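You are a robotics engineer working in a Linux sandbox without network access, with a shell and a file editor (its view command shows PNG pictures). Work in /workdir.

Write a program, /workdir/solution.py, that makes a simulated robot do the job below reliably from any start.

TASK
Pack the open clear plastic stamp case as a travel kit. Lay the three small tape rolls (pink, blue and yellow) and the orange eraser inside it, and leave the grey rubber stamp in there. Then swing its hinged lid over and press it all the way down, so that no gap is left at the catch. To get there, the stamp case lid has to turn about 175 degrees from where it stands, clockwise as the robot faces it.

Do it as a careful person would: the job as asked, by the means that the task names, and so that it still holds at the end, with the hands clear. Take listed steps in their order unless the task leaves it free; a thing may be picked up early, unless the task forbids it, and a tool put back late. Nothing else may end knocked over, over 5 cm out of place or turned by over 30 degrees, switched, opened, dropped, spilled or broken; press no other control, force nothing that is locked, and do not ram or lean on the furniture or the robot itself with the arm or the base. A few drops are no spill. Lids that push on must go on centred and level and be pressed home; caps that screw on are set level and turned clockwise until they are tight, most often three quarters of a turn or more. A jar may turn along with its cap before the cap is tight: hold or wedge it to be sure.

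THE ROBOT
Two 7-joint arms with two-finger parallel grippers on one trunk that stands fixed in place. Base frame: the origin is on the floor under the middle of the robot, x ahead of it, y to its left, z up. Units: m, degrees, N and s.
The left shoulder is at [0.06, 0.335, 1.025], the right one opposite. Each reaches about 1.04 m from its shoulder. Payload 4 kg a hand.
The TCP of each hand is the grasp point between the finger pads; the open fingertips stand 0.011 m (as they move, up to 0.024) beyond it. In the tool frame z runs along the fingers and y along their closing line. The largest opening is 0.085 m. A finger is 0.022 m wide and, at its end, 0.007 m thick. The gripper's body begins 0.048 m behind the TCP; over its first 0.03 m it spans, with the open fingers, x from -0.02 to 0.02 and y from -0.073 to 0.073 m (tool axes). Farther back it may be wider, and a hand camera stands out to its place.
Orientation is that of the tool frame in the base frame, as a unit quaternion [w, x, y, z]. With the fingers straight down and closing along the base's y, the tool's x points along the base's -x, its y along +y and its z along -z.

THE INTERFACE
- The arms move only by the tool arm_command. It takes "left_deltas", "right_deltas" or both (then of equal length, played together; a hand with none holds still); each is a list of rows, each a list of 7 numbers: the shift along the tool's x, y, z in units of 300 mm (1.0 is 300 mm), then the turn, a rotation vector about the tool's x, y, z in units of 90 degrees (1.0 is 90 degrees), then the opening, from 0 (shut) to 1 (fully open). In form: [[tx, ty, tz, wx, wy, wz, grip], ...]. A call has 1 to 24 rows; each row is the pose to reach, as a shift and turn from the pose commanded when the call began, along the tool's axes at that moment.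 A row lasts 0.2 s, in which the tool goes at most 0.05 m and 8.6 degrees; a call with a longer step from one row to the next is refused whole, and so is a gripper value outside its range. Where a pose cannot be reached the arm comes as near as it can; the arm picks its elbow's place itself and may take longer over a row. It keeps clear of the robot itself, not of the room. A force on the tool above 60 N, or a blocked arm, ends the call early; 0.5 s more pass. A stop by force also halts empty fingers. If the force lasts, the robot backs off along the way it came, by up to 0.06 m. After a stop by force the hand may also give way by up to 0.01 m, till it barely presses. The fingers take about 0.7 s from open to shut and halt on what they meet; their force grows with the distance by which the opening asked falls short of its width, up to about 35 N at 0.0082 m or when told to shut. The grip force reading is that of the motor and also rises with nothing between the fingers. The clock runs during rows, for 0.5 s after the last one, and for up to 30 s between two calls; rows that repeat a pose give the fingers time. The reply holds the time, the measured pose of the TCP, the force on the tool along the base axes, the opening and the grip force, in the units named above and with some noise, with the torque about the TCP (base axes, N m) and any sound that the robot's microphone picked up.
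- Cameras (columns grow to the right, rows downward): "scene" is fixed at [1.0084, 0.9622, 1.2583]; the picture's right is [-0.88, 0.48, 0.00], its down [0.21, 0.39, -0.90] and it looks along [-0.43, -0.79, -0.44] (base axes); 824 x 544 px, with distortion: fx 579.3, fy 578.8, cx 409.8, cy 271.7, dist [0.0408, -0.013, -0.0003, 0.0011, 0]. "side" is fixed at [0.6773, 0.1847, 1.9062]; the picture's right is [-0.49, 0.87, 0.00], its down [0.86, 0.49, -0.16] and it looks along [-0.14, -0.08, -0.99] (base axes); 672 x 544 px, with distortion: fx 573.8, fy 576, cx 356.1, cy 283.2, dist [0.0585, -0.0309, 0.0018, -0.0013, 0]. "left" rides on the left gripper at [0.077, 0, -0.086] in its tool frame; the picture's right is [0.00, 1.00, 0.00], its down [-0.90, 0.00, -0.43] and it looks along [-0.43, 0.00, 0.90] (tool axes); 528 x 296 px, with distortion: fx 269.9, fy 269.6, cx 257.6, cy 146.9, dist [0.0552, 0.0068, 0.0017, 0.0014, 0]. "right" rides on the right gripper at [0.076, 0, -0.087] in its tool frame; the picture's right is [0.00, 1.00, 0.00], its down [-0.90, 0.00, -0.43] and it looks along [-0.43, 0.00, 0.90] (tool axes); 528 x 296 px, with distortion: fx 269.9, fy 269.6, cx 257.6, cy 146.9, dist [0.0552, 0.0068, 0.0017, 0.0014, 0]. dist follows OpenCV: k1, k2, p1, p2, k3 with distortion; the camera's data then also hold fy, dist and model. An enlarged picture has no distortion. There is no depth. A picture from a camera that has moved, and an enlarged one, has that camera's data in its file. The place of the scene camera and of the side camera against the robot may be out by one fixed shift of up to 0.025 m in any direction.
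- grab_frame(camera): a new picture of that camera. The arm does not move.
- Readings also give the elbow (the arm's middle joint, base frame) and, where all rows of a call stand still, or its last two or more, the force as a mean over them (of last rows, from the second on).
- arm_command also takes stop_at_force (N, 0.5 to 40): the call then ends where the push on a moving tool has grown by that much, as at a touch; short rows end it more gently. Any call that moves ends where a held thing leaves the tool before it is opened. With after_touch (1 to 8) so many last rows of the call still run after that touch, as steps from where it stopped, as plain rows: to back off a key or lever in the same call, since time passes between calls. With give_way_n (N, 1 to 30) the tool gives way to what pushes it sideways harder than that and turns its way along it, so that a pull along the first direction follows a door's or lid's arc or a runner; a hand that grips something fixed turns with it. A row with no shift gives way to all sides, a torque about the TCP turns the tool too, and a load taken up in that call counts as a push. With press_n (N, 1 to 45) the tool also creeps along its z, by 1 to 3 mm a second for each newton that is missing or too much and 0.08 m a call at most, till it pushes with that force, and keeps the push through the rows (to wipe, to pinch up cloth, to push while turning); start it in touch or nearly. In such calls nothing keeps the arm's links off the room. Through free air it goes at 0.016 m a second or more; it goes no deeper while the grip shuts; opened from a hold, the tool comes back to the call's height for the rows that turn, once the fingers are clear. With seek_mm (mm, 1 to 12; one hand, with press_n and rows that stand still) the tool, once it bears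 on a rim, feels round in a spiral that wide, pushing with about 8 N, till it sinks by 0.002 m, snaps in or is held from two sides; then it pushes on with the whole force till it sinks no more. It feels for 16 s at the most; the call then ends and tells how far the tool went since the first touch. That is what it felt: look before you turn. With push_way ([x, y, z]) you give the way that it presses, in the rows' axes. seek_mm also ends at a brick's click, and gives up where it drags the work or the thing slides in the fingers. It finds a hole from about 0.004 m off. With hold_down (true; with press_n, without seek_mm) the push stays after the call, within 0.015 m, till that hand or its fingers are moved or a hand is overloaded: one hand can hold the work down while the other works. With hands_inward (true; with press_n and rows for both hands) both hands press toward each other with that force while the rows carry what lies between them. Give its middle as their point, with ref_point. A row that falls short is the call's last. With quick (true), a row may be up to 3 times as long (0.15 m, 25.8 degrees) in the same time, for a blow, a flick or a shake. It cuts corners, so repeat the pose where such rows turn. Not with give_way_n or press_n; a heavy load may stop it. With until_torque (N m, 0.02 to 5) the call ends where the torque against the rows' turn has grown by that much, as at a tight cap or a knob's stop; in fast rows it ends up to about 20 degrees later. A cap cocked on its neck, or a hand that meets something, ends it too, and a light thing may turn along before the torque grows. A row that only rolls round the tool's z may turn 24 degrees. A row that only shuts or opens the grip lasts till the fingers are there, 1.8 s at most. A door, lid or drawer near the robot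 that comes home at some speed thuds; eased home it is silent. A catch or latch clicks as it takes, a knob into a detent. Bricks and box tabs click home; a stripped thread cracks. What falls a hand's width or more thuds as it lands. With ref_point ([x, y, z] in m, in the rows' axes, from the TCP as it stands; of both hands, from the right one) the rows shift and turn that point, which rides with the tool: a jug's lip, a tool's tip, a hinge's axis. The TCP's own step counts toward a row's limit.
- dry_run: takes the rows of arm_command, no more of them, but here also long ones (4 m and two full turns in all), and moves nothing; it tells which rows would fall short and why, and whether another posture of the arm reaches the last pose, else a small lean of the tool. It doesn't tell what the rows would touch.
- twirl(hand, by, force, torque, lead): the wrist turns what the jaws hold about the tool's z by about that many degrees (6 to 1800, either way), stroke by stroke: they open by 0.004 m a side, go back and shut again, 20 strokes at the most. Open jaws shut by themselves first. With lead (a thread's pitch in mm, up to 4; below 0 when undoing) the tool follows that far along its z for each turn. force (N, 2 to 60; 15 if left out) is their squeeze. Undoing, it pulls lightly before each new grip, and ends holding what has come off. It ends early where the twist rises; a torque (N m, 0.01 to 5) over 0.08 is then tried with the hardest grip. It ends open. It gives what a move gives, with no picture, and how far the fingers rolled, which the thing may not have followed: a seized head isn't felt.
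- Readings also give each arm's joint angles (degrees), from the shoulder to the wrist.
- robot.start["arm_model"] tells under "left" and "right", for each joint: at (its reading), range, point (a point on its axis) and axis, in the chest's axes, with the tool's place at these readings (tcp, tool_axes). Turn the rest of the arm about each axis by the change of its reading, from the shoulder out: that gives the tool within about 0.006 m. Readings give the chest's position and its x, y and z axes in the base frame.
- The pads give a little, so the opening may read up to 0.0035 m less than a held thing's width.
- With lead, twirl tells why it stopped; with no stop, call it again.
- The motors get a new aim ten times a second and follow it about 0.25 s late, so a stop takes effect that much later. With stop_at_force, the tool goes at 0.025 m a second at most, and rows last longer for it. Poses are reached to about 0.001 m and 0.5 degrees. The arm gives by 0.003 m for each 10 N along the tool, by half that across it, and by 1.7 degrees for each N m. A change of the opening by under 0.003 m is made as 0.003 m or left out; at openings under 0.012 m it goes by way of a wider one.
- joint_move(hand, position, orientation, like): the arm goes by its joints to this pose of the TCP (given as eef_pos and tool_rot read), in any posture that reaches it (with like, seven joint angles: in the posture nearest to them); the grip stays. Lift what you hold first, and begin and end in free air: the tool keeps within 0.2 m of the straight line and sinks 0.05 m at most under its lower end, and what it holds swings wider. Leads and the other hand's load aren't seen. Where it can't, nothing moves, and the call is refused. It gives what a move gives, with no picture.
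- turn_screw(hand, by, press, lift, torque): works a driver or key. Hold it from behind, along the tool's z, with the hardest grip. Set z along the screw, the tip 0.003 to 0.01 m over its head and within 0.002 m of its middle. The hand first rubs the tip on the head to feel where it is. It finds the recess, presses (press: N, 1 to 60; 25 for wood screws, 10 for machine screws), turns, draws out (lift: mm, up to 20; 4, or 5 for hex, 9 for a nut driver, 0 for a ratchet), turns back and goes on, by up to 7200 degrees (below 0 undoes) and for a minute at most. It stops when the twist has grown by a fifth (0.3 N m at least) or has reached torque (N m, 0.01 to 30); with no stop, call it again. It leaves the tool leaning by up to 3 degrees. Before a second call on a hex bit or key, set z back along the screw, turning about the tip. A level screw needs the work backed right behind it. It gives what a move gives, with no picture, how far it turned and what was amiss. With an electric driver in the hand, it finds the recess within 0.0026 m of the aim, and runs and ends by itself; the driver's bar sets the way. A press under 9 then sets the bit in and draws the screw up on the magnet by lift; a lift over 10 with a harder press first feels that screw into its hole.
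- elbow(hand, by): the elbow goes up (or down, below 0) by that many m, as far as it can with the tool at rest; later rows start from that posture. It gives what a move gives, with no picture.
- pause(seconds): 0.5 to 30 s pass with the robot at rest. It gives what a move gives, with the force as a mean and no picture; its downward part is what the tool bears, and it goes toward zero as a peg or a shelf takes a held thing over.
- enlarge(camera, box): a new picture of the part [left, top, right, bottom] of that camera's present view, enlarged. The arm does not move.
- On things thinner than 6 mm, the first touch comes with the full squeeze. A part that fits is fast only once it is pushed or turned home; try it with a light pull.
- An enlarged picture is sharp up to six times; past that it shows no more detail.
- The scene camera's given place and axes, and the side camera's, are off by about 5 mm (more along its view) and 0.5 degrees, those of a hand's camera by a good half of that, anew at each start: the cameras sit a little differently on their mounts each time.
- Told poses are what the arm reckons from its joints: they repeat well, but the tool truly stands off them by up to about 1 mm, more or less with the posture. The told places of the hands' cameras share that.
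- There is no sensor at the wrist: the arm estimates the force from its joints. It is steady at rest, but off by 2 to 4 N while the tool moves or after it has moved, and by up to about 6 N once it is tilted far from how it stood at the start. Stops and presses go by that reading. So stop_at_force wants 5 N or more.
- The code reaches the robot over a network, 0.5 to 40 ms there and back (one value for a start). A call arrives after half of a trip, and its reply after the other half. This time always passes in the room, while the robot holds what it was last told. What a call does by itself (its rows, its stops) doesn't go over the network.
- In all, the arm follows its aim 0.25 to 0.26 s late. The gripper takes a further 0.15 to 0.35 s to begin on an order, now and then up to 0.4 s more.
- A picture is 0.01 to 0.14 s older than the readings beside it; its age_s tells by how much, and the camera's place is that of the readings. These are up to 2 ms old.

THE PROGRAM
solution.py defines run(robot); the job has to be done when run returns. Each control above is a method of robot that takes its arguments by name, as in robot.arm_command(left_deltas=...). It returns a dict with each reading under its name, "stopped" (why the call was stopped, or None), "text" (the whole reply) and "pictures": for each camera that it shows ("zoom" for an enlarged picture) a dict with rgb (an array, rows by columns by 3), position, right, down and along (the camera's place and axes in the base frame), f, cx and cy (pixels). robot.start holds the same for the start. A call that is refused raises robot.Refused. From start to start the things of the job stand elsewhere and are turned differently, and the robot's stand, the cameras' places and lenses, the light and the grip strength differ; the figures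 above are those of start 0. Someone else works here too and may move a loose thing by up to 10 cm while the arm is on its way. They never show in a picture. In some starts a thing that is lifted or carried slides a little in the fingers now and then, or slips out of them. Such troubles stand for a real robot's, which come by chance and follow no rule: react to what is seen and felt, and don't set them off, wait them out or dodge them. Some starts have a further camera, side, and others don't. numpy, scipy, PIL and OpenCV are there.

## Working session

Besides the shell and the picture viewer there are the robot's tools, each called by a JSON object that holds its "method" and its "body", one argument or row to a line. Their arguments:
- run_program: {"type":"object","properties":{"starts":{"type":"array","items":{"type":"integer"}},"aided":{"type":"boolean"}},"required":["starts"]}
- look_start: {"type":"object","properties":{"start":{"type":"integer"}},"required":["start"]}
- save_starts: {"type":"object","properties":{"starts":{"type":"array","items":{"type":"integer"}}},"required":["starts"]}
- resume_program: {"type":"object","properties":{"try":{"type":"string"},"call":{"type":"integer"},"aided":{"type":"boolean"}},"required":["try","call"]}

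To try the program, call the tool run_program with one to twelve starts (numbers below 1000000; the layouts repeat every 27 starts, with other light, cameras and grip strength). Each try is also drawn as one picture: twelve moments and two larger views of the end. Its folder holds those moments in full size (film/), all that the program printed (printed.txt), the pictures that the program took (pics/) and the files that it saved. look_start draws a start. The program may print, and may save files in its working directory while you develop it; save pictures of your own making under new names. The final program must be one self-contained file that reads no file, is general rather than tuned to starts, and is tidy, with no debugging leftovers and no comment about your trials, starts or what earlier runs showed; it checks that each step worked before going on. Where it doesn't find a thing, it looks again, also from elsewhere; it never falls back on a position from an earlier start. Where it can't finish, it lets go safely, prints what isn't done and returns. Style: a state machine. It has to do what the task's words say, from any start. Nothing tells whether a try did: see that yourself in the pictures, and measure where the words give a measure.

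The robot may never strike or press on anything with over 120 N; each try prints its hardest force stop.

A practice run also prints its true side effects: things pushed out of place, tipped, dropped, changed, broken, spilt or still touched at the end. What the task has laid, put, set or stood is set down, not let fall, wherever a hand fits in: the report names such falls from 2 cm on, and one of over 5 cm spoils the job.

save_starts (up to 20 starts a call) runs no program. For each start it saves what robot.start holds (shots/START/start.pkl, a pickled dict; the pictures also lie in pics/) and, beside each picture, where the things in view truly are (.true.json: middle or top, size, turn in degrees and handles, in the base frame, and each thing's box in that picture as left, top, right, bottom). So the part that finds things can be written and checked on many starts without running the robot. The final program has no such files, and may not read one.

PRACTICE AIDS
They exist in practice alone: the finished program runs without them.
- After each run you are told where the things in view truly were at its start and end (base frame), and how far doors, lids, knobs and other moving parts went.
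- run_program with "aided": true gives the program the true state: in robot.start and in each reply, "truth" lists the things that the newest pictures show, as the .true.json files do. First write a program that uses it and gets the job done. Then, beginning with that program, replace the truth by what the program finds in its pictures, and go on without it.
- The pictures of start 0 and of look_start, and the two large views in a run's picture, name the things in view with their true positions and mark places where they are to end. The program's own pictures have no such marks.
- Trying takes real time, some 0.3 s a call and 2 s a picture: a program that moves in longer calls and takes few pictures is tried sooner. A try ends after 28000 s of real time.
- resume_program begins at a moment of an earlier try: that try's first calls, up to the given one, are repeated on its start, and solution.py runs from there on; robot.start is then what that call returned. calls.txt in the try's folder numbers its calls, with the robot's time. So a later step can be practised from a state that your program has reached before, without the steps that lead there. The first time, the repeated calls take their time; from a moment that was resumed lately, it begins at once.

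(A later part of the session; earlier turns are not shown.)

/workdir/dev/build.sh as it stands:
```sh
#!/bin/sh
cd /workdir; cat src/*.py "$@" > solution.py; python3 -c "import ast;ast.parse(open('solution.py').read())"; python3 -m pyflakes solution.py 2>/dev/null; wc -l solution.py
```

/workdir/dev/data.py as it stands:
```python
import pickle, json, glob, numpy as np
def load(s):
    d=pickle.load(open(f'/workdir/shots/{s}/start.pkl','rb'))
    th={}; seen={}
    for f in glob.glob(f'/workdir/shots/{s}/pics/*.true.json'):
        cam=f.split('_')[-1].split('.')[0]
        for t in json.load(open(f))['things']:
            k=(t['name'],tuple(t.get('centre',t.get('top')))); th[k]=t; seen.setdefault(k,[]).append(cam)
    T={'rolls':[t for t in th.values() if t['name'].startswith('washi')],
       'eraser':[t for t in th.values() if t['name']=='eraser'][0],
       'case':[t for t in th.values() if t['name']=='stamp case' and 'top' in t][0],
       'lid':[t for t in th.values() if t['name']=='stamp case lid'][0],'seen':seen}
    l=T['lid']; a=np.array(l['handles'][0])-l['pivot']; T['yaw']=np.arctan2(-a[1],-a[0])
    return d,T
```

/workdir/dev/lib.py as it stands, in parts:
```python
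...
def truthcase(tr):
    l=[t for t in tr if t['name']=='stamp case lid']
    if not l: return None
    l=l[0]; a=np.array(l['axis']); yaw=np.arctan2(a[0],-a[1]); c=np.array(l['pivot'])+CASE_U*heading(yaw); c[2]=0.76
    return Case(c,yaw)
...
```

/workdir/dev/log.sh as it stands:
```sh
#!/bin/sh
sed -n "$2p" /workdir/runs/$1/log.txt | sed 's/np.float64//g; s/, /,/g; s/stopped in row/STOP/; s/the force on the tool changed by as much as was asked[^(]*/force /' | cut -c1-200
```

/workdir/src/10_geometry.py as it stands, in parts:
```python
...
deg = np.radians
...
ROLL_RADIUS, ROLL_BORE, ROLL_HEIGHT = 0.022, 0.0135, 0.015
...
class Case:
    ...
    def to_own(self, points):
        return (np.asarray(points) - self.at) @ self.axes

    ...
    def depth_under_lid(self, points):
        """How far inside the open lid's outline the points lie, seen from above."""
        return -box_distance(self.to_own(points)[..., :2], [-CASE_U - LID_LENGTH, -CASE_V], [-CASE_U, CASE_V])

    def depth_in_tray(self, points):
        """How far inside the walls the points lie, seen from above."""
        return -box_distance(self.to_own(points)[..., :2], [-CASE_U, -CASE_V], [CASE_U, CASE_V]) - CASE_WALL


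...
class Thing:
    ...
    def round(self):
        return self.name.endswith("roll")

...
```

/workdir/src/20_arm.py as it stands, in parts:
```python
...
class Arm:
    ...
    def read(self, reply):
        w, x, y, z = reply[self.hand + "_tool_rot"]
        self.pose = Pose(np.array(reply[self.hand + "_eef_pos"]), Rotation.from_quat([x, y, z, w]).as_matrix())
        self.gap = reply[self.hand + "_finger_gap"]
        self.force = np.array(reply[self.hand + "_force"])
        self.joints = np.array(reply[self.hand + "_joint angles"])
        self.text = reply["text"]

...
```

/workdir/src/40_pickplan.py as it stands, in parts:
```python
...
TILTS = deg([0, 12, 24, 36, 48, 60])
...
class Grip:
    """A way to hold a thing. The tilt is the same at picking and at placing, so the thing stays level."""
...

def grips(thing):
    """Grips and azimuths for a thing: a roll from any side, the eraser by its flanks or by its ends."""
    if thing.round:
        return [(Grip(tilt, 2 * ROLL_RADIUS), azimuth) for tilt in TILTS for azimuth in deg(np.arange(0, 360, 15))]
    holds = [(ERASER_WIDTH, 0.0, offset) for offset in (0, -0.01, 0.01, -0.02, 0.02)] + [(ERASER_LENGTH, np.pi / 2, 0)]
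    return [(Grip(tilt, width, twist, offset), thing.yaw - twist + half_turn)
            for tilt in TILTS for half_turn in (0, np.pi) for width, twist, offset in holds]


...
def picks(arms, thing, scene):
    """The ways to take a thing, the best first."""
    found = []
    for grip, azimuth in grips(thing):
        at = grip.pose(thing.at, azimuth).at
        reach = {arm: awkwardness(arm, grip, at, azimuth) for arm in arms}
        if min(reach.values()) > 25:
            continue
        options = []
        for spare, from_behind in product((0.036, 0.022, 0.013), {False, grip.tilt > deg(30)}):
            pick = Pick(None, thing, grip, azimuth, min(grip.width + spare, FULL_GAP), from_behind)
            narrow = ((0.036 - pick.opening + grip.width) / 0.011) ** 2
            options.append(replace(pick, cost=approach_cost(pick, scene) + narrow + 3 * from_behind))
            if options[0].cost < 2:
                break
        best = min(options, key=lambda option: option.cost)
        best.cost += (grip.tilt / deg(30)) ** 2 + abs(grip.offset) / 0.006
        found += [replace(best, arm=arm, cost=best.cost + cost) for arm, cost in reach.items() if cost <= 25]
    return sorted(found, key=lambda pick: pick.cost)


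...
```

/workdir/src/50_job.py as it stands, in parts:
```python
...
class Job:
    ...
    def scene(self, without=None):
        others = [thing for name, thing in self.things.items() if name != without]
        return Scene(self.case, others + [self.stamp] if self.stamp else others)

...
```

View /workdir/pics/m_plana.png

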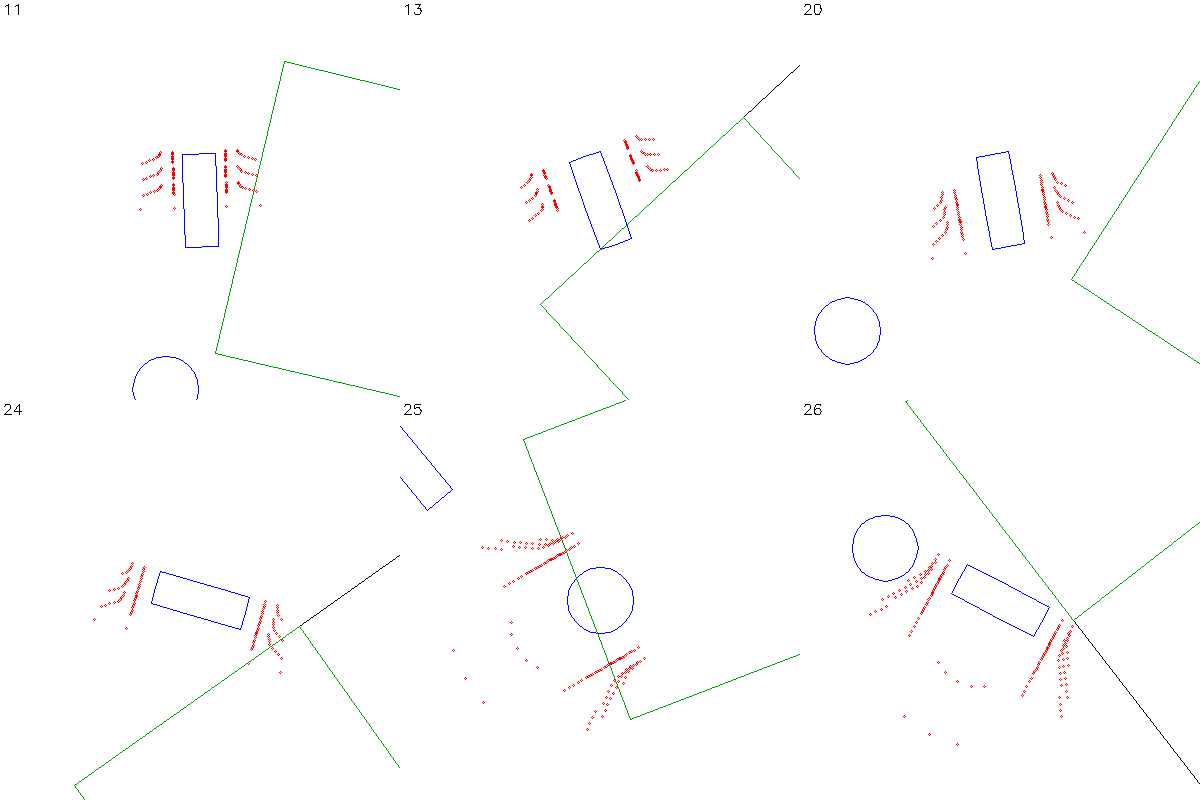

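```bash
cd /workdir && python3 - <<'E'
def sub(f,a,b):
    s=open(f).read(); assert s.count(a)==1,(f,a,s.count(a)); open(f,'w').write(s.replace(a,b))
P='src/40_pickplan.py'
sub(P,'''def grips(thing):''','''def grips(thing, case):''')
sub(P,'''        return [(Grip(tilt, 2 * ROLL_RADIUS), azimuth) for tilt in TILTS for azimuth in deg(np.arange(0, 360, 15))]
''','''        holds = [Grip(tilt, 2 * ROLL_RADIUS) for tilt in TILTS] + [Grip(TILTS[-1], 2 * ROLL_RADIUS, offset=0.004)]
        return list(product(holds, case.yaw + deg(np.arange(0, 360, 15))))
''')
sub(P,"in grips(thing):","in grips(thing, scene.case):")
E
dev/build.sh dev/x_log.py; python3 dev/t_tight.py | sed 's/np.float64//g'
```

```text
1496 solution.py
11 [0.79 0.25 0.76] [((31.0), 12, 0.022, -0.02, 0.013, False), ((40.6), 12, 0.022, -0.01, 0.013, False), ((48.2), 24, 0.022, -0.02, 0.013, False)]
13 [0.69 0.34 0.76] [((3.7), 12, 0.022, -0.02, 0.036, False), ((5.0), 0, 0.022, -0.02, 0.036, False), ((5.1), 12, 0.022, -0.01, 0.036, False)]
20 [0.75 0.08 0.76] [((3.0), 24, 0.022, 0, 0.036, False), ((3.2), 24, 0.022, -0.01, 0.036, False), ((3.9), 12, 0.022, 0, 0.036, False)]
24 [0.82 0.21 0.76] [((8.2), 24, 0.062, 0, 0.022, False), ((30.8), 36, 0.062, 0, 0.023, False), ((175.4), 48, 0.062, 0, 0.013, False)]
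25 [0.61 0.48 0.76] [((14.3), 60, 0.044, 0.0, 0.036, np.True_), ((14.4), 60, 0.044, 0.004, 0.036, np.True_), ((16.6), 60, 0.044, 0.004, 0.036, np.True_)]
26 [0.79 0.21 0.76] [((9.1), 60, 0.062, 0, 0.023, False), ((23.8), 36, 0.062, 0, 0.023, np.True_), ((28.2), 48, 0.062, 0, 0.023, False)]
```

{"method": "run_program", "body": {
  "starts": [119,121,133,132,108,109,111,112,113,114,115,116],
  "aided": true
}}

```text
start 119: the program ran to its end; ended at 363 s after 183 calls; force stops 0; side effects: stamp case was pushed out of place; picture: runs/010_start119/film.png
truly, at the start (base frame, m): washi tape roll middle [0.778, -0.334, 0.767], turned -151.0 degrees; stamp case top [0.718, -0.053, 0.766], turned -103.0 degrees; washi tape roll middle [0.66, 0.272, 0.767], turned -45.0 degrees; washi tape roll middle [0.603, -0.41, 0.767], turned 168.0 degrees; eraser middle [0.786, 0.249, 0.766], turned -178.0 degrees; stamp case lid middle [0.76, 0.128, 0.791], turned to 175.0 degrees (shut 0.0, open 175.0)
truly, at the end (base frame, m): washi tape roll middle [0.825, -0.041, 0.775], turned -125.0 degrees; stamp case top [0.768, -0.014, 0.766], turned -86.0 degrees; washi tape roll middle [0.712, -0.046, 0.772], turned -53.0 degrees; washi tape roll middle [0.804, 0.032, 0.774], turned -168.0 degrees; eraser middle [0.77, 0.154, 0.766], turned 178.0 degrees; stamp case lid middle [0.754, 0.171, 0.791], turned to 175.0 degrees (shut 0.0, open 175.0)
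truly, parts that move: stamp case lid turns from 0 (shut) to 175 (open) degrees: 175 at the start, 175 to 175 on the way, 175 at the end; journal front pages turns from 0 (shut) to 183 (open) degrees: 180.8 at the start, 180.8 to 180.8 on the way, 180.8 at the end; written journal page turns from 0 (shut) to 181 (open) degrees: -0 at the start, -0 to -0 on the way, -0 at the end; pink clip jaw turns from 0 (shut) to 34 (open) degrees: 11.9 at the start, 11.9 to 11.9 on the way, 11.9 at the end; heat tool switch slides from 0 (shut) to 12 (open) mm: 0 at the start, 0 to 0 on the way, 0 at the end; blank journal page turns from 0 (shut) to 181 (open) degrees: -0 at the start, -0 to -0 on the way, -0 at the end
PICK_UP: the eraser is no longer there
PICK_UP: the way to the eraser is blocked
PICK_UP: the fingers did not get hold of the eraser
PICK_UP: the way to the eraser is blocked
PICK_UP: the fingers did not get hold of the eraser
PICK_UP: the way to the eraser is blocked
Not done: the eraser is not in the case; the lid is not pressed shut

start 121: the program ran to its end; ended at 229 s after 127 calls; force stops 0; side effects: none; picture: runs/010_start121/film.png
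truly, at the start (base frame, m): washi tape roll middle [0.839, -0.113, 0.767], turned -169.0 degrees; stamp case top [0.737, 0.105, 0.764], turned -47.0 degrees; washi tape roll middle [0.697, 0.505, 0.767], turned 32.0 degrees; washi tape roll middle [0.786, -0.318, 0.767], turned 159.0 degrees; eraser middle [0.693, 0.336, 0.766], turned 20.0 degrees; stamp case lid middle [0.612, 0.241, 0.789], turned to 175.0 degrees (shut 0.0, open 175.0)
truly, at the end (base frame, m): washi tape roll middle [0.805, 0.116, 0.771], turned -162.0 degrees; stamp case top [0.739, 0.11, 0.764], turned -49.0 degrees; washi tape roll middle [0.742, 0.049, 0.771], turned 8.0 degrees; washi tape roll middle [0.704, 0.122, 0.771], turned -174.0 degrees; eraser middle [0.744, 0.178, 0.77], turned 19.0 degrees; stamp case lid middle [0.739, 0.109, 0.781], turned to -0.0 degrees (shut 0.0, open 175.0)
truly, parts that move: stamp case lid turns from 0 (shut) to 175 (open) degrees: 175 at the start, -0 to 175 on the way, -0 at the end; journal front pages turns from 0 (shut) to 183 (open) degrees: 180.8 at the start, 180.8 to 180.8 on the way, 180.8 at the end; pink clip jaw turns from 0 (shut) to 34 (open) degrees: 11.9 at the start, 11.9 to 11.9 on the way, 11.9 at the end; written journal page turns from 0 (shut) to 181 (open) degrees: -0 at the start, -0 to -0 on the way, -0 at the end; blank journal page turns from 0 (shut) to 181 (open) degrees: -0 at the start, -0 to -0 on the way, -0 at the end
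Done: the case is packed and shut.

start 133: the program ran to its end; ended at 373 s after 175 calls; force stops 0; side effects: none; picture: runs/010_start133/film.png
truly, at the start (base frame, m): washi tape roll middle [0.62, -0.092, 0.767], turned -118.0 degrees; stamp case top [0.725, 0.237, 0.766], turned -69.0 degrees; washi tape roll middle [0.612, 0.48, 0.767], turned 72.0 degrees; washi tape roll middle [0.746, -0.114, 0.767], turned 83.0 degrees; eraser middle [0.703, 0.607, 0.766], turned -140.0 degrees; stamp case lid middle [0.659, 0.411, 0.787], turned to 175.0 degrees (shut 0.0, open 175.0)
truly, at the end (base frame, m): washi tape roll middle [0.759, 0.291, 0.774], turned -127.0 degrees; stamp case top [0.739, 0.231, 0.766], turned -69.0 degrees; washi tape roll middle [0.802, 0.213, 0.774], turned 116.0 degrees; washi tape roll middle [0.713, 0.255, 0.773], turned 118.0 degrees; eraser middle [0.712, 0.169, 0.771], turned 179.0 degrees; stamp case lid middle [0.739, 0.23, 0.783], turned to -0.0 degrees (shut 0.0, open 175.0)
truly, parts that move: stamp case lid turns from 0 (shut) to 175 (open) degrees: 175 at the start, -0 to 175 on the way, -0 at the end; journal front pages turns from 0 (shut) to 183 (open) degrees: 180.8 at the start, 180.8 to 180.8 on the way, 180.8 at the end; pink clip jaw turns from 0 (shut) to 34 (open) degrees: 11.9 at the start, 11.9 to 11.9 on the way, 11.9 at the end; written journal page turns from 0 (shut) to 181 (open) degrees: -0 at the start, -0 to -0 on the way, -0 at the end; blank journal page turns from 0 (shut) to 181 (open) degrees: -0 at the start, -0 to -0 on the way, -0 at the end
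SWING_LID: the case is not where it was
SWING_LID: the case is not where it was
SWING_LID: the case is not where it was
Done: the case is packed and shut.

start 132: the program ran to its end; ended at 303 s after 175 calls; force stops 0; side effects: none; picture: runs/010_start132/film.png
truly, at the start (base frame, m): washi tape roll middle [0.642, -0.227, 0.767], turned -68.0 degrees; stamp case top [0.776, 0.013, 0.766], turned -55.0 degrees; washi tape roll middle [0.658, 0.347, 0.767], turned 4.0 degrees; washi tape roll middle [0.724, -0.423, 0.767], turned 56.0 degrees; eraser middle [0.822, 0.214, 0.766], turned 74.0 degrees; stamp case lid middle [0.67, 0.166, 0.787], turned to 175.0 degrees (shut 0.0, open 175.0)
truly, at the end (base frame, m): washi tape roll middle [0.846, 0.002, 0.774], turned -64.0 degrees; stamp case top [0.781, 0.017, 0.766], turned -57.0 degrees; washi tape roll middle [0.786, 0.079, 0.773], turned -20.0 degrees; washi tape roll middle [0.744, 0.042, 0.773], turned 106.0 degrees; eraser middle [0.762, -0.031, 0.771], turned 79.0 degrees; stamp case lid middle [0.781, 0.017, 0.783], turned to -0.0 degrees (shut 0.0, open 175.0)
truly, parts that move: stamp case lid turns from 0 (shut) to 175 (open) degrees: 175 at the start, -0 to 175 on the way, -0 at the end; journal front pages turns from 0 (shut) to 183 (open) degrees: 180.8 at the start, 180.8 to 180.8 on the way, 180.8 at the end; written journal page turns from 0 (shut) to 181 (open) degrees: -0 at the start, -0 to -0 on the way, -0 at the end; pink clip jaw turns from 0 (shut) to 34 (open) degrees: 11.9 at the start, 11.9 to 11.9 on the way, 11.9 at the end; blank journal page turns from 0 (shut) to 181 (open) degrees: -0 at the start, -0 to -0 on the way, -0 at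 the end
PICK_UP: the eraser is no longer there
SWING_LID: the case is not where it was
SWING_LID: the case is not where it was
SWING_LID: the case is not where it was
Done: the case is packed and shut.

start 108: the program ran to its end; ended at 265 s after 156 calls; force stops 0; side effects: none; picture: runs/010_start108/film.png
truly, at the start (base frame, m): washi tape roll middle [0.591, -0.216, 0.767], turned 157.0 degrees; stamp case top [0.733, 0.198, 0.766], turned -101.0 degrees; washi tape roll middle [0.644, 0.427, 0.767], turned -82.0 degrees; washi tape roll middle [0.688, 0.002, 0.767], turned 48.0 degrees; eraser middle [0.697, 0.588, 0.766], turned 81.0 degrees; stamp case lid middle [0.769, 0.38, 0.791], turned to 175.0 degrees (shut 0.0, open 175.0)
truly, at the end (base frame, m): washi tape roll middle [0.736, 0.238, 0.773], turned -174.0 degrees; stamp case top [0.741, 0.196, 0.766], turned -103.0 degrees; washi tape roll middle [0.791, 0.152, 0.774], turned -98.0 degrees; washi tape roll middle [0.68, 0.168, 0.772], turned 38.0 degrees; eraser middle [0.8, 0.232, 0.772], turned 10.0 degrees; stamp case lid middle [0.74, 0.196, 0.783], turned to -0.0 degrees (shut 0.0, open 175.0)
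truly, parts that move: stamp case lid turns from 0 (shut) to 175 (open) degrees: 175 at the start, -0 to 175 on the way, -0 at the end; journal front pages turns from 0 (shut) to 183 (open) degrees: 180.8 at the start, 180.8 to 180.8 on the way, 180.8 at the end; pink clip jaw turns from 0 (shut) to 34 (open) degrees: 11.9 at the start, 11.9 to 11.9 on the way, 11.9 at the end; written journal page turns from 0 (shut) to 181 (open) degrees: -0 at the start, -0 to -0 on the way, -0 at the end; blue paint flip lid turns from 0 (shut) to 150 (open) degrees: -0 at the start, -0 to -0 on the way, -0 at the end
SWING_LID: the case is not where it was
SWING_LID: the case is not where it was
SWING_LID: the case is not where it was
Done: the case is packed and shut.

start 109: the program ran to its end; ended at 293 s after 169 calls; force stops 0; side effects: none; picture: runs/010_start109/film.png
truly, at the start (base frame, m): washi tape roll middle [0.726, -0.239, 0.767], turned 120.0 degrees; stamp case top [0.706, 0.003, 0.764], turned -162.0 degrees; washi tape roll middle [0.626, 0.399, 0.767], turned -33.0 degrees; washi tape roll middle [0.76, -0.441, 0.767], turned -15.0 degrees; eraser middle [0.618, 0.235, 0.766], turned -91.0 degrees; stamp case lid middle [0.883, 0.059, 0.789], turned to 175.0 degrees (shut 0.0, open 175.0)
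truly, at the end (base frame, m): washi tape roll middle [0.671, -0.056, 0.771], turned 124.0 degrees; stamp case top [0.707, -0.004, 0.764], turned -164.0 degrees; washi tape roll middle [0.761, -0.041, 0.771], turned -65.0 degrees; washi tape roll middle [0.74, 0.021, 0.771], turned 44.0 degrees; eraser middle [0.651, 0.024, 0.77], turned -73.0 degrees; stamp case lid middle [0.707, -0.005, 0.781], turned to -0.0 degrees (shut 0.0, open 175.0)
truly, parts that move: stamp case lid turns from 0 (shut) to 175 (open) degrees: 175 at the start, -0 to 175 on the way, -0 at the end; journal front pages turns from 0 (shut) to 183 (open) degrees: 180.8 at the start, 180.8 to 180.8 on the way, 180.8 at the end; written journal page turns from 0 (shut) to 181 (open) degrees: -0 at the start, -0 to -0 on the way, -0 at the end; pink clip jaw turns from 0 (shut) to 34 (open) degrees: 11.9 at the start, 11.9 to 11.9 on the way, 11.9 at the end; heat tool switch slides from 0 (shut) to 12 (open) mm: 0 at the start, 0 to 0 on the way, 0 at the end; blue paint flip lid turns from 0 (shut) to 150 (open) degrees: -0 at the start, -0 to -0 on the way, -0 at the end
PICK_UP: the eraser has been moved
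SWING_LID: the case is not where it was
SWING_LID: the case is not where it was
SWING_LID: the case is not where it was
Done: the case is packed and shut.

start 111: the program ran to its end; ended at 211 s after 127 calls; force stops 0; side effects: none; picture: runs/010_start111/film.png
truly, at the start (base frame, m): washi tape roll middle [0.663, -0.155, 0.767], turned -114.0 degrees; stamp case top [0.699, 0.139, 0.764], turned 7.0 degrees; washi tape roll middle [0.649, 0.447, 0.767], turned 91.0 degrees; washi tape roll middle [0.706, -0.408, 0.767], turned 41.0 degrees; eraser middle [0.778, 0.458, 0.766], turned 14.0 degrees; stamp case lid middle [0.515, 0.117, 0.789], turned to 175.0 degrees (shut 0.0, open 175.0); cling stamp middle [0.664, 0.061, 0.765], turned 8.0 degrees; stamp case middle [0.699, 0.139, 0.77], turned 7.0 degrees
truly, at the end (base frame, m): washi tape roll middle [0.743, 0.176, 0.771], turned -88.0 degrees; stamp case top [0.702, 0.131, 0.764], turned 7.0 degrees; washi tape roll middle [0.648, 0.163, 0.771], turned 59.0 degrees; washi tape roll middle [0.665, 0.106, 0.771], turned 110.0 degrees; eraser middle [0.746, 0.087, 0.77], turned -15.0 degrees; stamp case lid middle [0.703, 0.131, 0.781], turned to -0.0 degrees (shut 0.0, open 175.0)
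truly, parts that move: stamp case lid turns from 0 (shut) to 175 (open) degrees: 175 at the start, -0 to 175 on the way, -0 at the end; journal front pages turns from 0 (shut) to 183 (open) degrees: 180.8 at the start, 180.8 to 180.8 on the way, 180.8 at the end; pink clip jaw turns from 0 (shut) to 34 (open) degrees: 11.9 at the start, 11.9 to 11.9 on the way, 11.9 at the end; written journal page turns from 0 (shut) to 181 (open) degrees: -0 at the start, -0 to -0 on the way, -0 at the end
Done: the case is packed and shut.

start 112: the program ran to its end; ended at 236 s after 137 calls; force stops 0; side effects: none; picture: runs/010_start112/film.png
truly, at the start (base frame, m): washi tape roll middle [0.61, -0.348, 0.767], turned 60.0 degrees; stamp case top [0.582, 0.026, 0.767], turned -173.0 degrees; washi tape roll middle [0.594, 0.174, 0.767], turned -171.0 degrees; washi tape roll middle [0.483, -0.264, 0.767], turned 154.0 degrees; eraser middle [0.453, 0.329, 0.766], turned 115.0 degrees; stamp case lid middle [0.766, 0.05, 0.792], turned to 175.0 degrees (shut 0.0, open 175.0); cling stamp middle [0.616, 0.105, 0.766], turned -171.0 degrees; stamp case middle [0.582, 0.026, 0.773], turned -173.0 degrees; pebble picture offcut middle [0.7, 0.215, 0.764], its own corners [[0.682, 0.227, 0.764], [0.679, 0.211, 0.764], [0.718, 0.203, 0.763], [0.721, 0.219, 0.764]], 100% lying open
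truly, at the end (base frame, m): washi tape roll middle [0.615, 0.038, 0.774], turned 126.0 degrees; stamp case top [0.582, 0.018, 0.766], turned -175.0 degrees; washi tape roll middle [0.546, -0.034, 0.772], turned -158.0 degrees; washi tape roll middle [0.631, -0.02, 0.774], turned 160.0 degrees; eraser middle [0.533, 0.067, 0.771], turned 118.0 degrees; stamp case lid middle [0.581, 0.018, 0.783], turned to -0.0 degrees (shut 0.0, open 175.0)
truly, parts that move: stamp case lid turns from 0 (shut) to 175 (open) degrees: 175 at the start, -0 to 175 on the way, -0 at the end; journal front pages turns from 0 (shut) to 183 (open) degrees: 180.8 at the start, 180.8 to 180.8 on the way, 180.8 at the end; pink clip jaw turns from 0 (shut) to 34 (open) degrees: 11.9 at the start, 11.9 to 11.9 on the way, 11.9 at the end; written journal page turns from 0 (shut) to 181 (open) degrees: -0 at the start, -0 to -0 on the way, -0 at the end; blank journal page turns from 0 (shut) to 181 (open) degrees: -0 at the start, -0 to -0 on the way, -0 at the end; blue paint flip lid turns from 0 (shut) to 150 (open) degrees: -0 at the start, -0 to -0 on the way, -0 at the end
PICK_UP: the pink roll is no longer there
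Done: the case is packed and shut.

start 113: the program ran to its end; ended at 211 s after 126 calls; force stops 0; side effects: none; picture: runs/010_start113/film.png
truly, at the start (base frame, m): washi tape roll middle [0.801, -0.229, 0.767], turned -125.0 degrees; stamp case top [0.698, -0.049, 0.764], turned 1.0 degrees; washi tape roll middle [0.61, 0.334, 0.767], turned 87.0 degrees; washi tape roll middle [0.666, -0.421, 0.767], turned -158.0 degrees; eraser middle [0.735, 0.388, 0.766], turned -40.0 degrees; stamp case lid middle [0.513, -0.053, 0.789], turned to 175.0 degrees (shut 0.0, open 175.0); cling stamp middle [0.656, -0.124, 0.765], turned 2.0 degrees
truly, at the end (base frame, m): washi tape roll middle [0.745, -0.09, 0.771], turned -119.0 degrees; stamp case top [0.699, -0.054, 0.764], turned 1.0 degrees; washi tape roll middle [0.645, -0.013, 0.771], turned 65.0 degrees; washi tape roll middle [0.75, -0.011, 0.771], turned -136.0 degrees; eraser middle [0.661, -0.069, 0.77], turned -21.0 degrees; stamp case lid middle [0.7, -0.054, 0.781], turned to -0.0 degrees (shut 0.0, open 175.0)
truly, parts that move: stamp case lid turns from 0 (shut) to 175 (open) degrees: 175 at the start, -0 to 175 on the way, -0 at the end; journal front pages turns from 0 (shut) to 183 (open) degrees: 180.8 at the start, 180.8 to 180.8 on the way, 180.8 at the end
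Done: the case is packed and shut.

start 114: the program ran to its end; ended at 280 s after 171 calls; force stops 0; side effects: none; picture: runs/010_start114/film.png
truly, at the start (base frame, m): washi tape roll middle [0.81, -0.33, 0.767], turned -105.0 degrees; stamp case top [0.704, -0.091, 0.764], turned 166.0 degrees; washi tape roll middle [0.853, 0.175, 0.767], turned 154.0 degrees; washi tape roll middle [0.834, -0.262, 0.767], turned -21.0 degrees; eraser middle [0.726, 0.157, 0.766], turned -131.0 degrees; stamp case lid middle [0.884, -0.136, 0.789], turned to 175.0 degrees (shut 0.0, open 175.0); stamp case middle [0.704, -0.091, 0.77], turned 166.0 degrees
truly, at the end (base frame, m): washi tape roll middle [0.668, -0.03, 0.771], turned -99.0 degrees; stamp case top [0.706, -0.081, 0.764], turned 167.0 degrees; washi tape roll middle [0.687, -0.127, 0.771], turned 144.0 degrees; washi tape roll middle [0.744, -0.13, 0.771], turned -62.0 degrees; eraser middle [0.643, -0.102, 0.77], turned -102.0 degrees; stamp case lid middle [0.705, -0.081, 0.781], turned to -0.0 degrees (shut 0.0, open 175.0)
truly, parts that move: stamp case lid turns from 0 (shut) to 175 (open) degrees: 175 at the start, -0 to 175 on the way, -0 at the end; journal front pages turns from 0 (shut) to 183 (open) degrees: 180.8 at the start, 180.8 to 180.8 on the way, 180.8 at the end; written journal page turns from 0 (shut) to 181 (open) degrees: -0 at the start, -0 to -0 on the way, -0 at the end; pink clip jaw turns from 0 (shut) to 34 (open) degrees: 11.9 at the start, 11.9 to 11.9 on the way, 11.9 at the end; blank journal page turns from 0 (shut) to 181 (open) degrees: -0 at the start, -0 to -0 on the way, -0 at the end
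CARRY: the blue roll slipped out of the fingers
SWING_LID: the case is not where it was
SWING_LID: the case is not where it was
SWING_LID: the case is not where it was
Done: the case is packed and shut.

start 115: the program ran to its end; ended at 282 s after 158 calls; force stops 0; side effects: none; picture: runs/010_start115/film.png
truly, at the start (base frame, m): washi tape roll middle [0.845, -0.499, 0.767], turned 24.0 degrees; stamp case top [0.763, -0.118, 0.764], turned 91.0 degrees; washi tape roll middle [0.71, 0.221, 0.767], turned 27.0 degrees; washi tape roll middle [0.68, -0.468, 0.767], turned 140.0 degrees; eraser middle [0.795, 0.079, 0.766], turned -21.0 degrees; stamp case lid middle [0.766, -0.304, 0.789], turned to 175.0 degrees (shut 0.0, open 175.0); stamp case middle [0.763, -0.118, 0.77], turned 91.0 degrees
truly, at the end (base frame, m): washi tape roll middle [0.713, -0.088, 0.771], turned 39.0 degrees; stamp case top [0.771, -0.118, 0.764], turned 92.0 degrees; washi tape roll middle [0.789, -0.159, 0.771], turned 17.0 degrees; washi tape roll middle [0.716, -0.16, 0.771], turned 141.0 degrees; eraser middle [0.817, -0.078, 0.77], turned -21.0 degrees; stamp case lid middle [0.771, -0.117, 0.781], turned to -0.0 degrees (shut 0.0, open 175.0)
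truly, parts that move: stamp case lid turns from 0 (shut) to 175 (open) degrees: 175 at the start, -0 to 175 on the way, -0 at the end; journal front pages turns from 0 (shut) to 183 (open) degrees: 180.8 at the start, 180.8 to 180.8 on the way, 180.8 at the end; written journal page turns from 0 (shut) to 181 (open) degrees: -0 at the start, -0 to -0 on the way, -0 at the end; blank journal page turns from 0 (shut) to 181 (open) degrees: -0 at the start, -0 to -0 on the way, -0 at the end; pink clip jaw turns from 0 (shut) to 34 (open) degrees: 11.9 at the start, 11.9 to 11.9 on the way, 11.9 at the end
SWING_LID: the case is not where it was
SWING_LID: the case is not where it was
SWING_LID: the case is not where it was
Done: the case is packed and shut.

start 116: the program ran to its end; ended at 282 s after 161 calls; force stops 0; side effects: none; picture: runs/010_start116/film.png
truly, at the start (base frame, m): washi tape roll middle [0.731, -0.058, 0.767], turned 29.0 degrees; stamp case top [0.708, 0.141, 0.764], turned 168.0 degrees; washi tape roll middle [0.668, 0.331, 0.767], turned -118.0 degrees; washi tape roll middle [0.696, -0.152, 0.767], turned -168.0 degrees; eraser middle [0.782, 0.536, 0.766], turned 175.0 degrees; stamp case lid middle [0.89, 0.103, 0.789], turned to 175.0 degrees (shut 0.0, open 175.0)
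truly, at the end (base frame, m): washi tape roll middle [0.673, 0.102, 0.771], turned 58.0 degrees; stamp case top [0.712, 0.153, 0.764], turned 172.0 degrees; washi tape roll middle [0.756, 0.108, 0.771], turned -129.0 degrees; washi tape roll middle [0.672, 0.2, 0.771], turned -150.0 degrees; eraser middle [0.74, 0.167, 0.77], turned 172.0 degrees; stamp case lid middle [0.711, 0.153, 0.781], turned to -0.0 degrees (shut 0.0, open 175.0)
truly, parts that move: stamp case lid turns from 0 (shut) to 175 (open) degrees: 175 at the start, -0 to 175 on the way, -0 at the end; journal front pages turns from 0 (shut) to 183 (open) degrees: 180.8 at the start, 180.8 to 180.8 on the way, 180.8 at the end; pink clip jaw turns from 0 (shut) to 34 (open) degrees: 11.9 at the start, 11.9 to 11.9 on the way, 11.9 at the end; written journal page turns from 0 (shut) to 181 (open) degrees: -0 at the start, -0 to -0 on the way, -0 at the end; blue paint flip lid turns from 0 (shut) to 150 (open) degrees: -0 at the start, -0 to -0 on the way, -0 at the end
SWING_LID: the case is not where it was
SWING_LID: the case is not where it was
SWING_LID: the case is not where it was
Done: the case is packed and shut.
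```

```bash
cd /workdir && python3 dev/sumlog.py 010 | grep -v "^   !!SWING" | tr -d '\n' | sed 's/010_start/\n/g' | sed 's/  */ /g' | cut -c1-420; cat > dev/moves.py <<'E'
exec(open('/workdir/dev/lib.py').read())
for d in sys.argv[1:]:
  for f in sorted(glob.glob(f'/workdir/runs/{d}*/meta.pkl')):
    M=pickle.load(open(f,'rb')); last={}; o=''; case=None
    for m in M:
        tr=m['truth'] or []; case=truthcase(tr) or case
        if m['state']=='pick_up' or m['state']=='find_thing' or m['state']=='take_stock':
            for t in tr:
                if t['name']=='eraser' or t['name'].startswith('washi'):
                    c=np.array(t['centre']); k=t.get('id',t['name'])
                    if k not in last: last[k]=[]
                    if case and case.depth_in_tray(c)<0 and all(np.linalg.norm(c-p)>0.01 for p in last[k]):
                        last[k].append(c); 
                        if len(last[k])>(1 if k=='eraser' else 3) or case.depth_under_lid(c)>-0.03: o+=f" {k[0]}#{m['n']}{(case.to_own(c)*1000).round().astype(int)}"
    print(f.split('/')[-2],o)
E
echo; python3 dev/moves.py 010
```

```text
108 desk+1.6 lt24c0.6 m0.88 lt24c1.9 m0.9 lt24c0.6 m0.99 lt24c1.7 m0.9 m0.26 m0.28 m0.22 #142<click> swing left -1 0.165 3.4 END 264 s sim 200 s real drift pre 2 swing 8mm -1deg; after swing -0.0 end -0.0
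109 desk+0.0 !!PICK_UP the eraser has been moved rt12c0.2 m0.89 lt12c1.7 m0.96 lt36c1.4 m0.95 rt36c1.5 m0.93 m0.2 m0.24 m0.23 #155<click> swing left -1 0.165 0.8 END 293 s sim 214 s real drift pre 1 swing 9mm -1deg; after swing -0.0 end -0.0
111 desk-0.3 lt24c1.5 m0.93 lt0c0.0 m0.9 lt24c0.6 m0.99 rt24c0.7 m0.97 m0.59 #112<click> swing left 1 0.165 1.0 END 211 s sim 145 s real drift pre 2 swing 8mm 0deg; after swing -0.0 end -0.0
112 desk+1.2 lt0c0.5 m0.88 !!PICK_UP the pink roll is no longer there lt0c0.5 lt0c0.8 m0.86 rt12c0.2 m0.99 rt12c0.4 m0.82 m0.42 #123<click> swing left -1 0.14 2.0 END 236 s sim 186 s real drift pre 1 swing 11mm -3deg; after swing -0.0 end -0.0
113 desk-0.9 rt24c0.7 m0.97 lt12c0.2 m0.91 rt24c0.7 m0.95 lt24c1.2 m0.9 m0.62 #111<click> swing left 1 0.165 0.0 END 211 s sim 148 s real drift pre 1 swing 6mm 0deg; after swing -0.0 end -0.0
114 desk-0.1 rt36c6.1 m0.91 rt24c0.7 m0.87 lt36c1.4 #67[CARRY:the held thing left the tool; the comman] !!CARRY the blue roll slipped out of the fingers lt24c2.2 m0.99 lt36c1.4 m0.95 m0.26 m0.22 m0.25 #157<click> swing right 1 0.165 1.4 END 280 s sim 201 s real drift pre 1 swing 11mm 1deg; after swing -0.0 end -0.0
115 desk-0.5 rt12c0.3 m0.87 rt36c1.4 m0.92 lt36c1.4 m0.96 lt48c2.6 m0.81 m0.23 m0.28 m0.26 #143<click> swing right 1 0.165 1.0 END 282 s sim 184 s real drift pre 2 swing 7mm 1deg; after swing -0.0 end -0.0
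116 desk-0.5 rt24c0.7 m0.92 lt36c1.8 m0.88 lt24c0.6 m1.0 lt24c1.0 m0.91 m0.14 m0.13 m0.14 #147<click> swing right 1 0.08 6.1 END 282 s sim 214 s real drift pre 0 swing 19mm 4deg; after swing -0.0 end -0.0
119 desk+1.4 !!PICK_UP the eraser is no longer there #32 dry left hand would fall short: row 3 (row 3: joint 4 at its end (1 is at the shoulder); short by 0.038 m and 0.0 degrees; ano #34 dry left hand would fall short: row 3 (row 3: joint 4 at its end (1 is at the shoulder); short by 0.036 m and 0.0 degrees; ano !!PICK_UP the way to the eraser is blocked lt24c0.7 m0.99 #69 dry left hand would fall short: row 3 (row 
121 desk+0.0 lt12c4.3 m0.94 lt24c0.7 m0.94 rt48c2.6 m0.99 rt36c1.5 m0.94 m0.43 #113<click> swing right -1 0.165 0.8 END 230 s sim 163 s real drift pre 1 swing 6mm -2deg; after swing -0.0 end -0.0
132 desk+2.2 !!PICK_UP the eraser is no longer there lt24c0.7 m0.88 lt24c3.4 m0.94 lt48c3.3 m0.96 rt36c1.5 m0.93 m0.23 m0.23 m0.24 #160<click> swing right -1 0.165 2.8 END 303 s sim 208 s real drift pre 1 swing 8mm -2deg; after swing -0.0 end -0.0
133 desk+1.5 lt60Bc14.3 m1.0 lt24c0.7 m0.97 lt24c0.8 m0.93 lt36c1.8 m0.72 m0.09 #119 dry left hand would fall short: row 20, 21 (row 20: joint 5, 7 at its end (1 is at the shoulder); short by 0.002 m and 5.0 de #121 dry left hand would fall short: row 18, 19 (row 18: joint 5, 7 at its end (1 is at the shoulder); short by 0.005 m and 3.0 de m0.1 #134 dry left hand would fall short: row 20, 21 (row 20: joint 5, 7 at it

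010_start108 
010_start109  e#21[  36 -218    6] e#25[  51 -196    6]
010_start111 
010_start112  w#44[ 41 416   7] w#47[ 58 458   7]
010_start113 
010_start114 
010_start115 
010_start116 
010_start119  e#22[-249   -5    6] e#26[-214   -6    6]
010_start121  e#13[-200  124    6]
010_start132  e#20[-197  162    6] e#24[-225  167    6]
010_start133  w#13[-267  -19    7]
```

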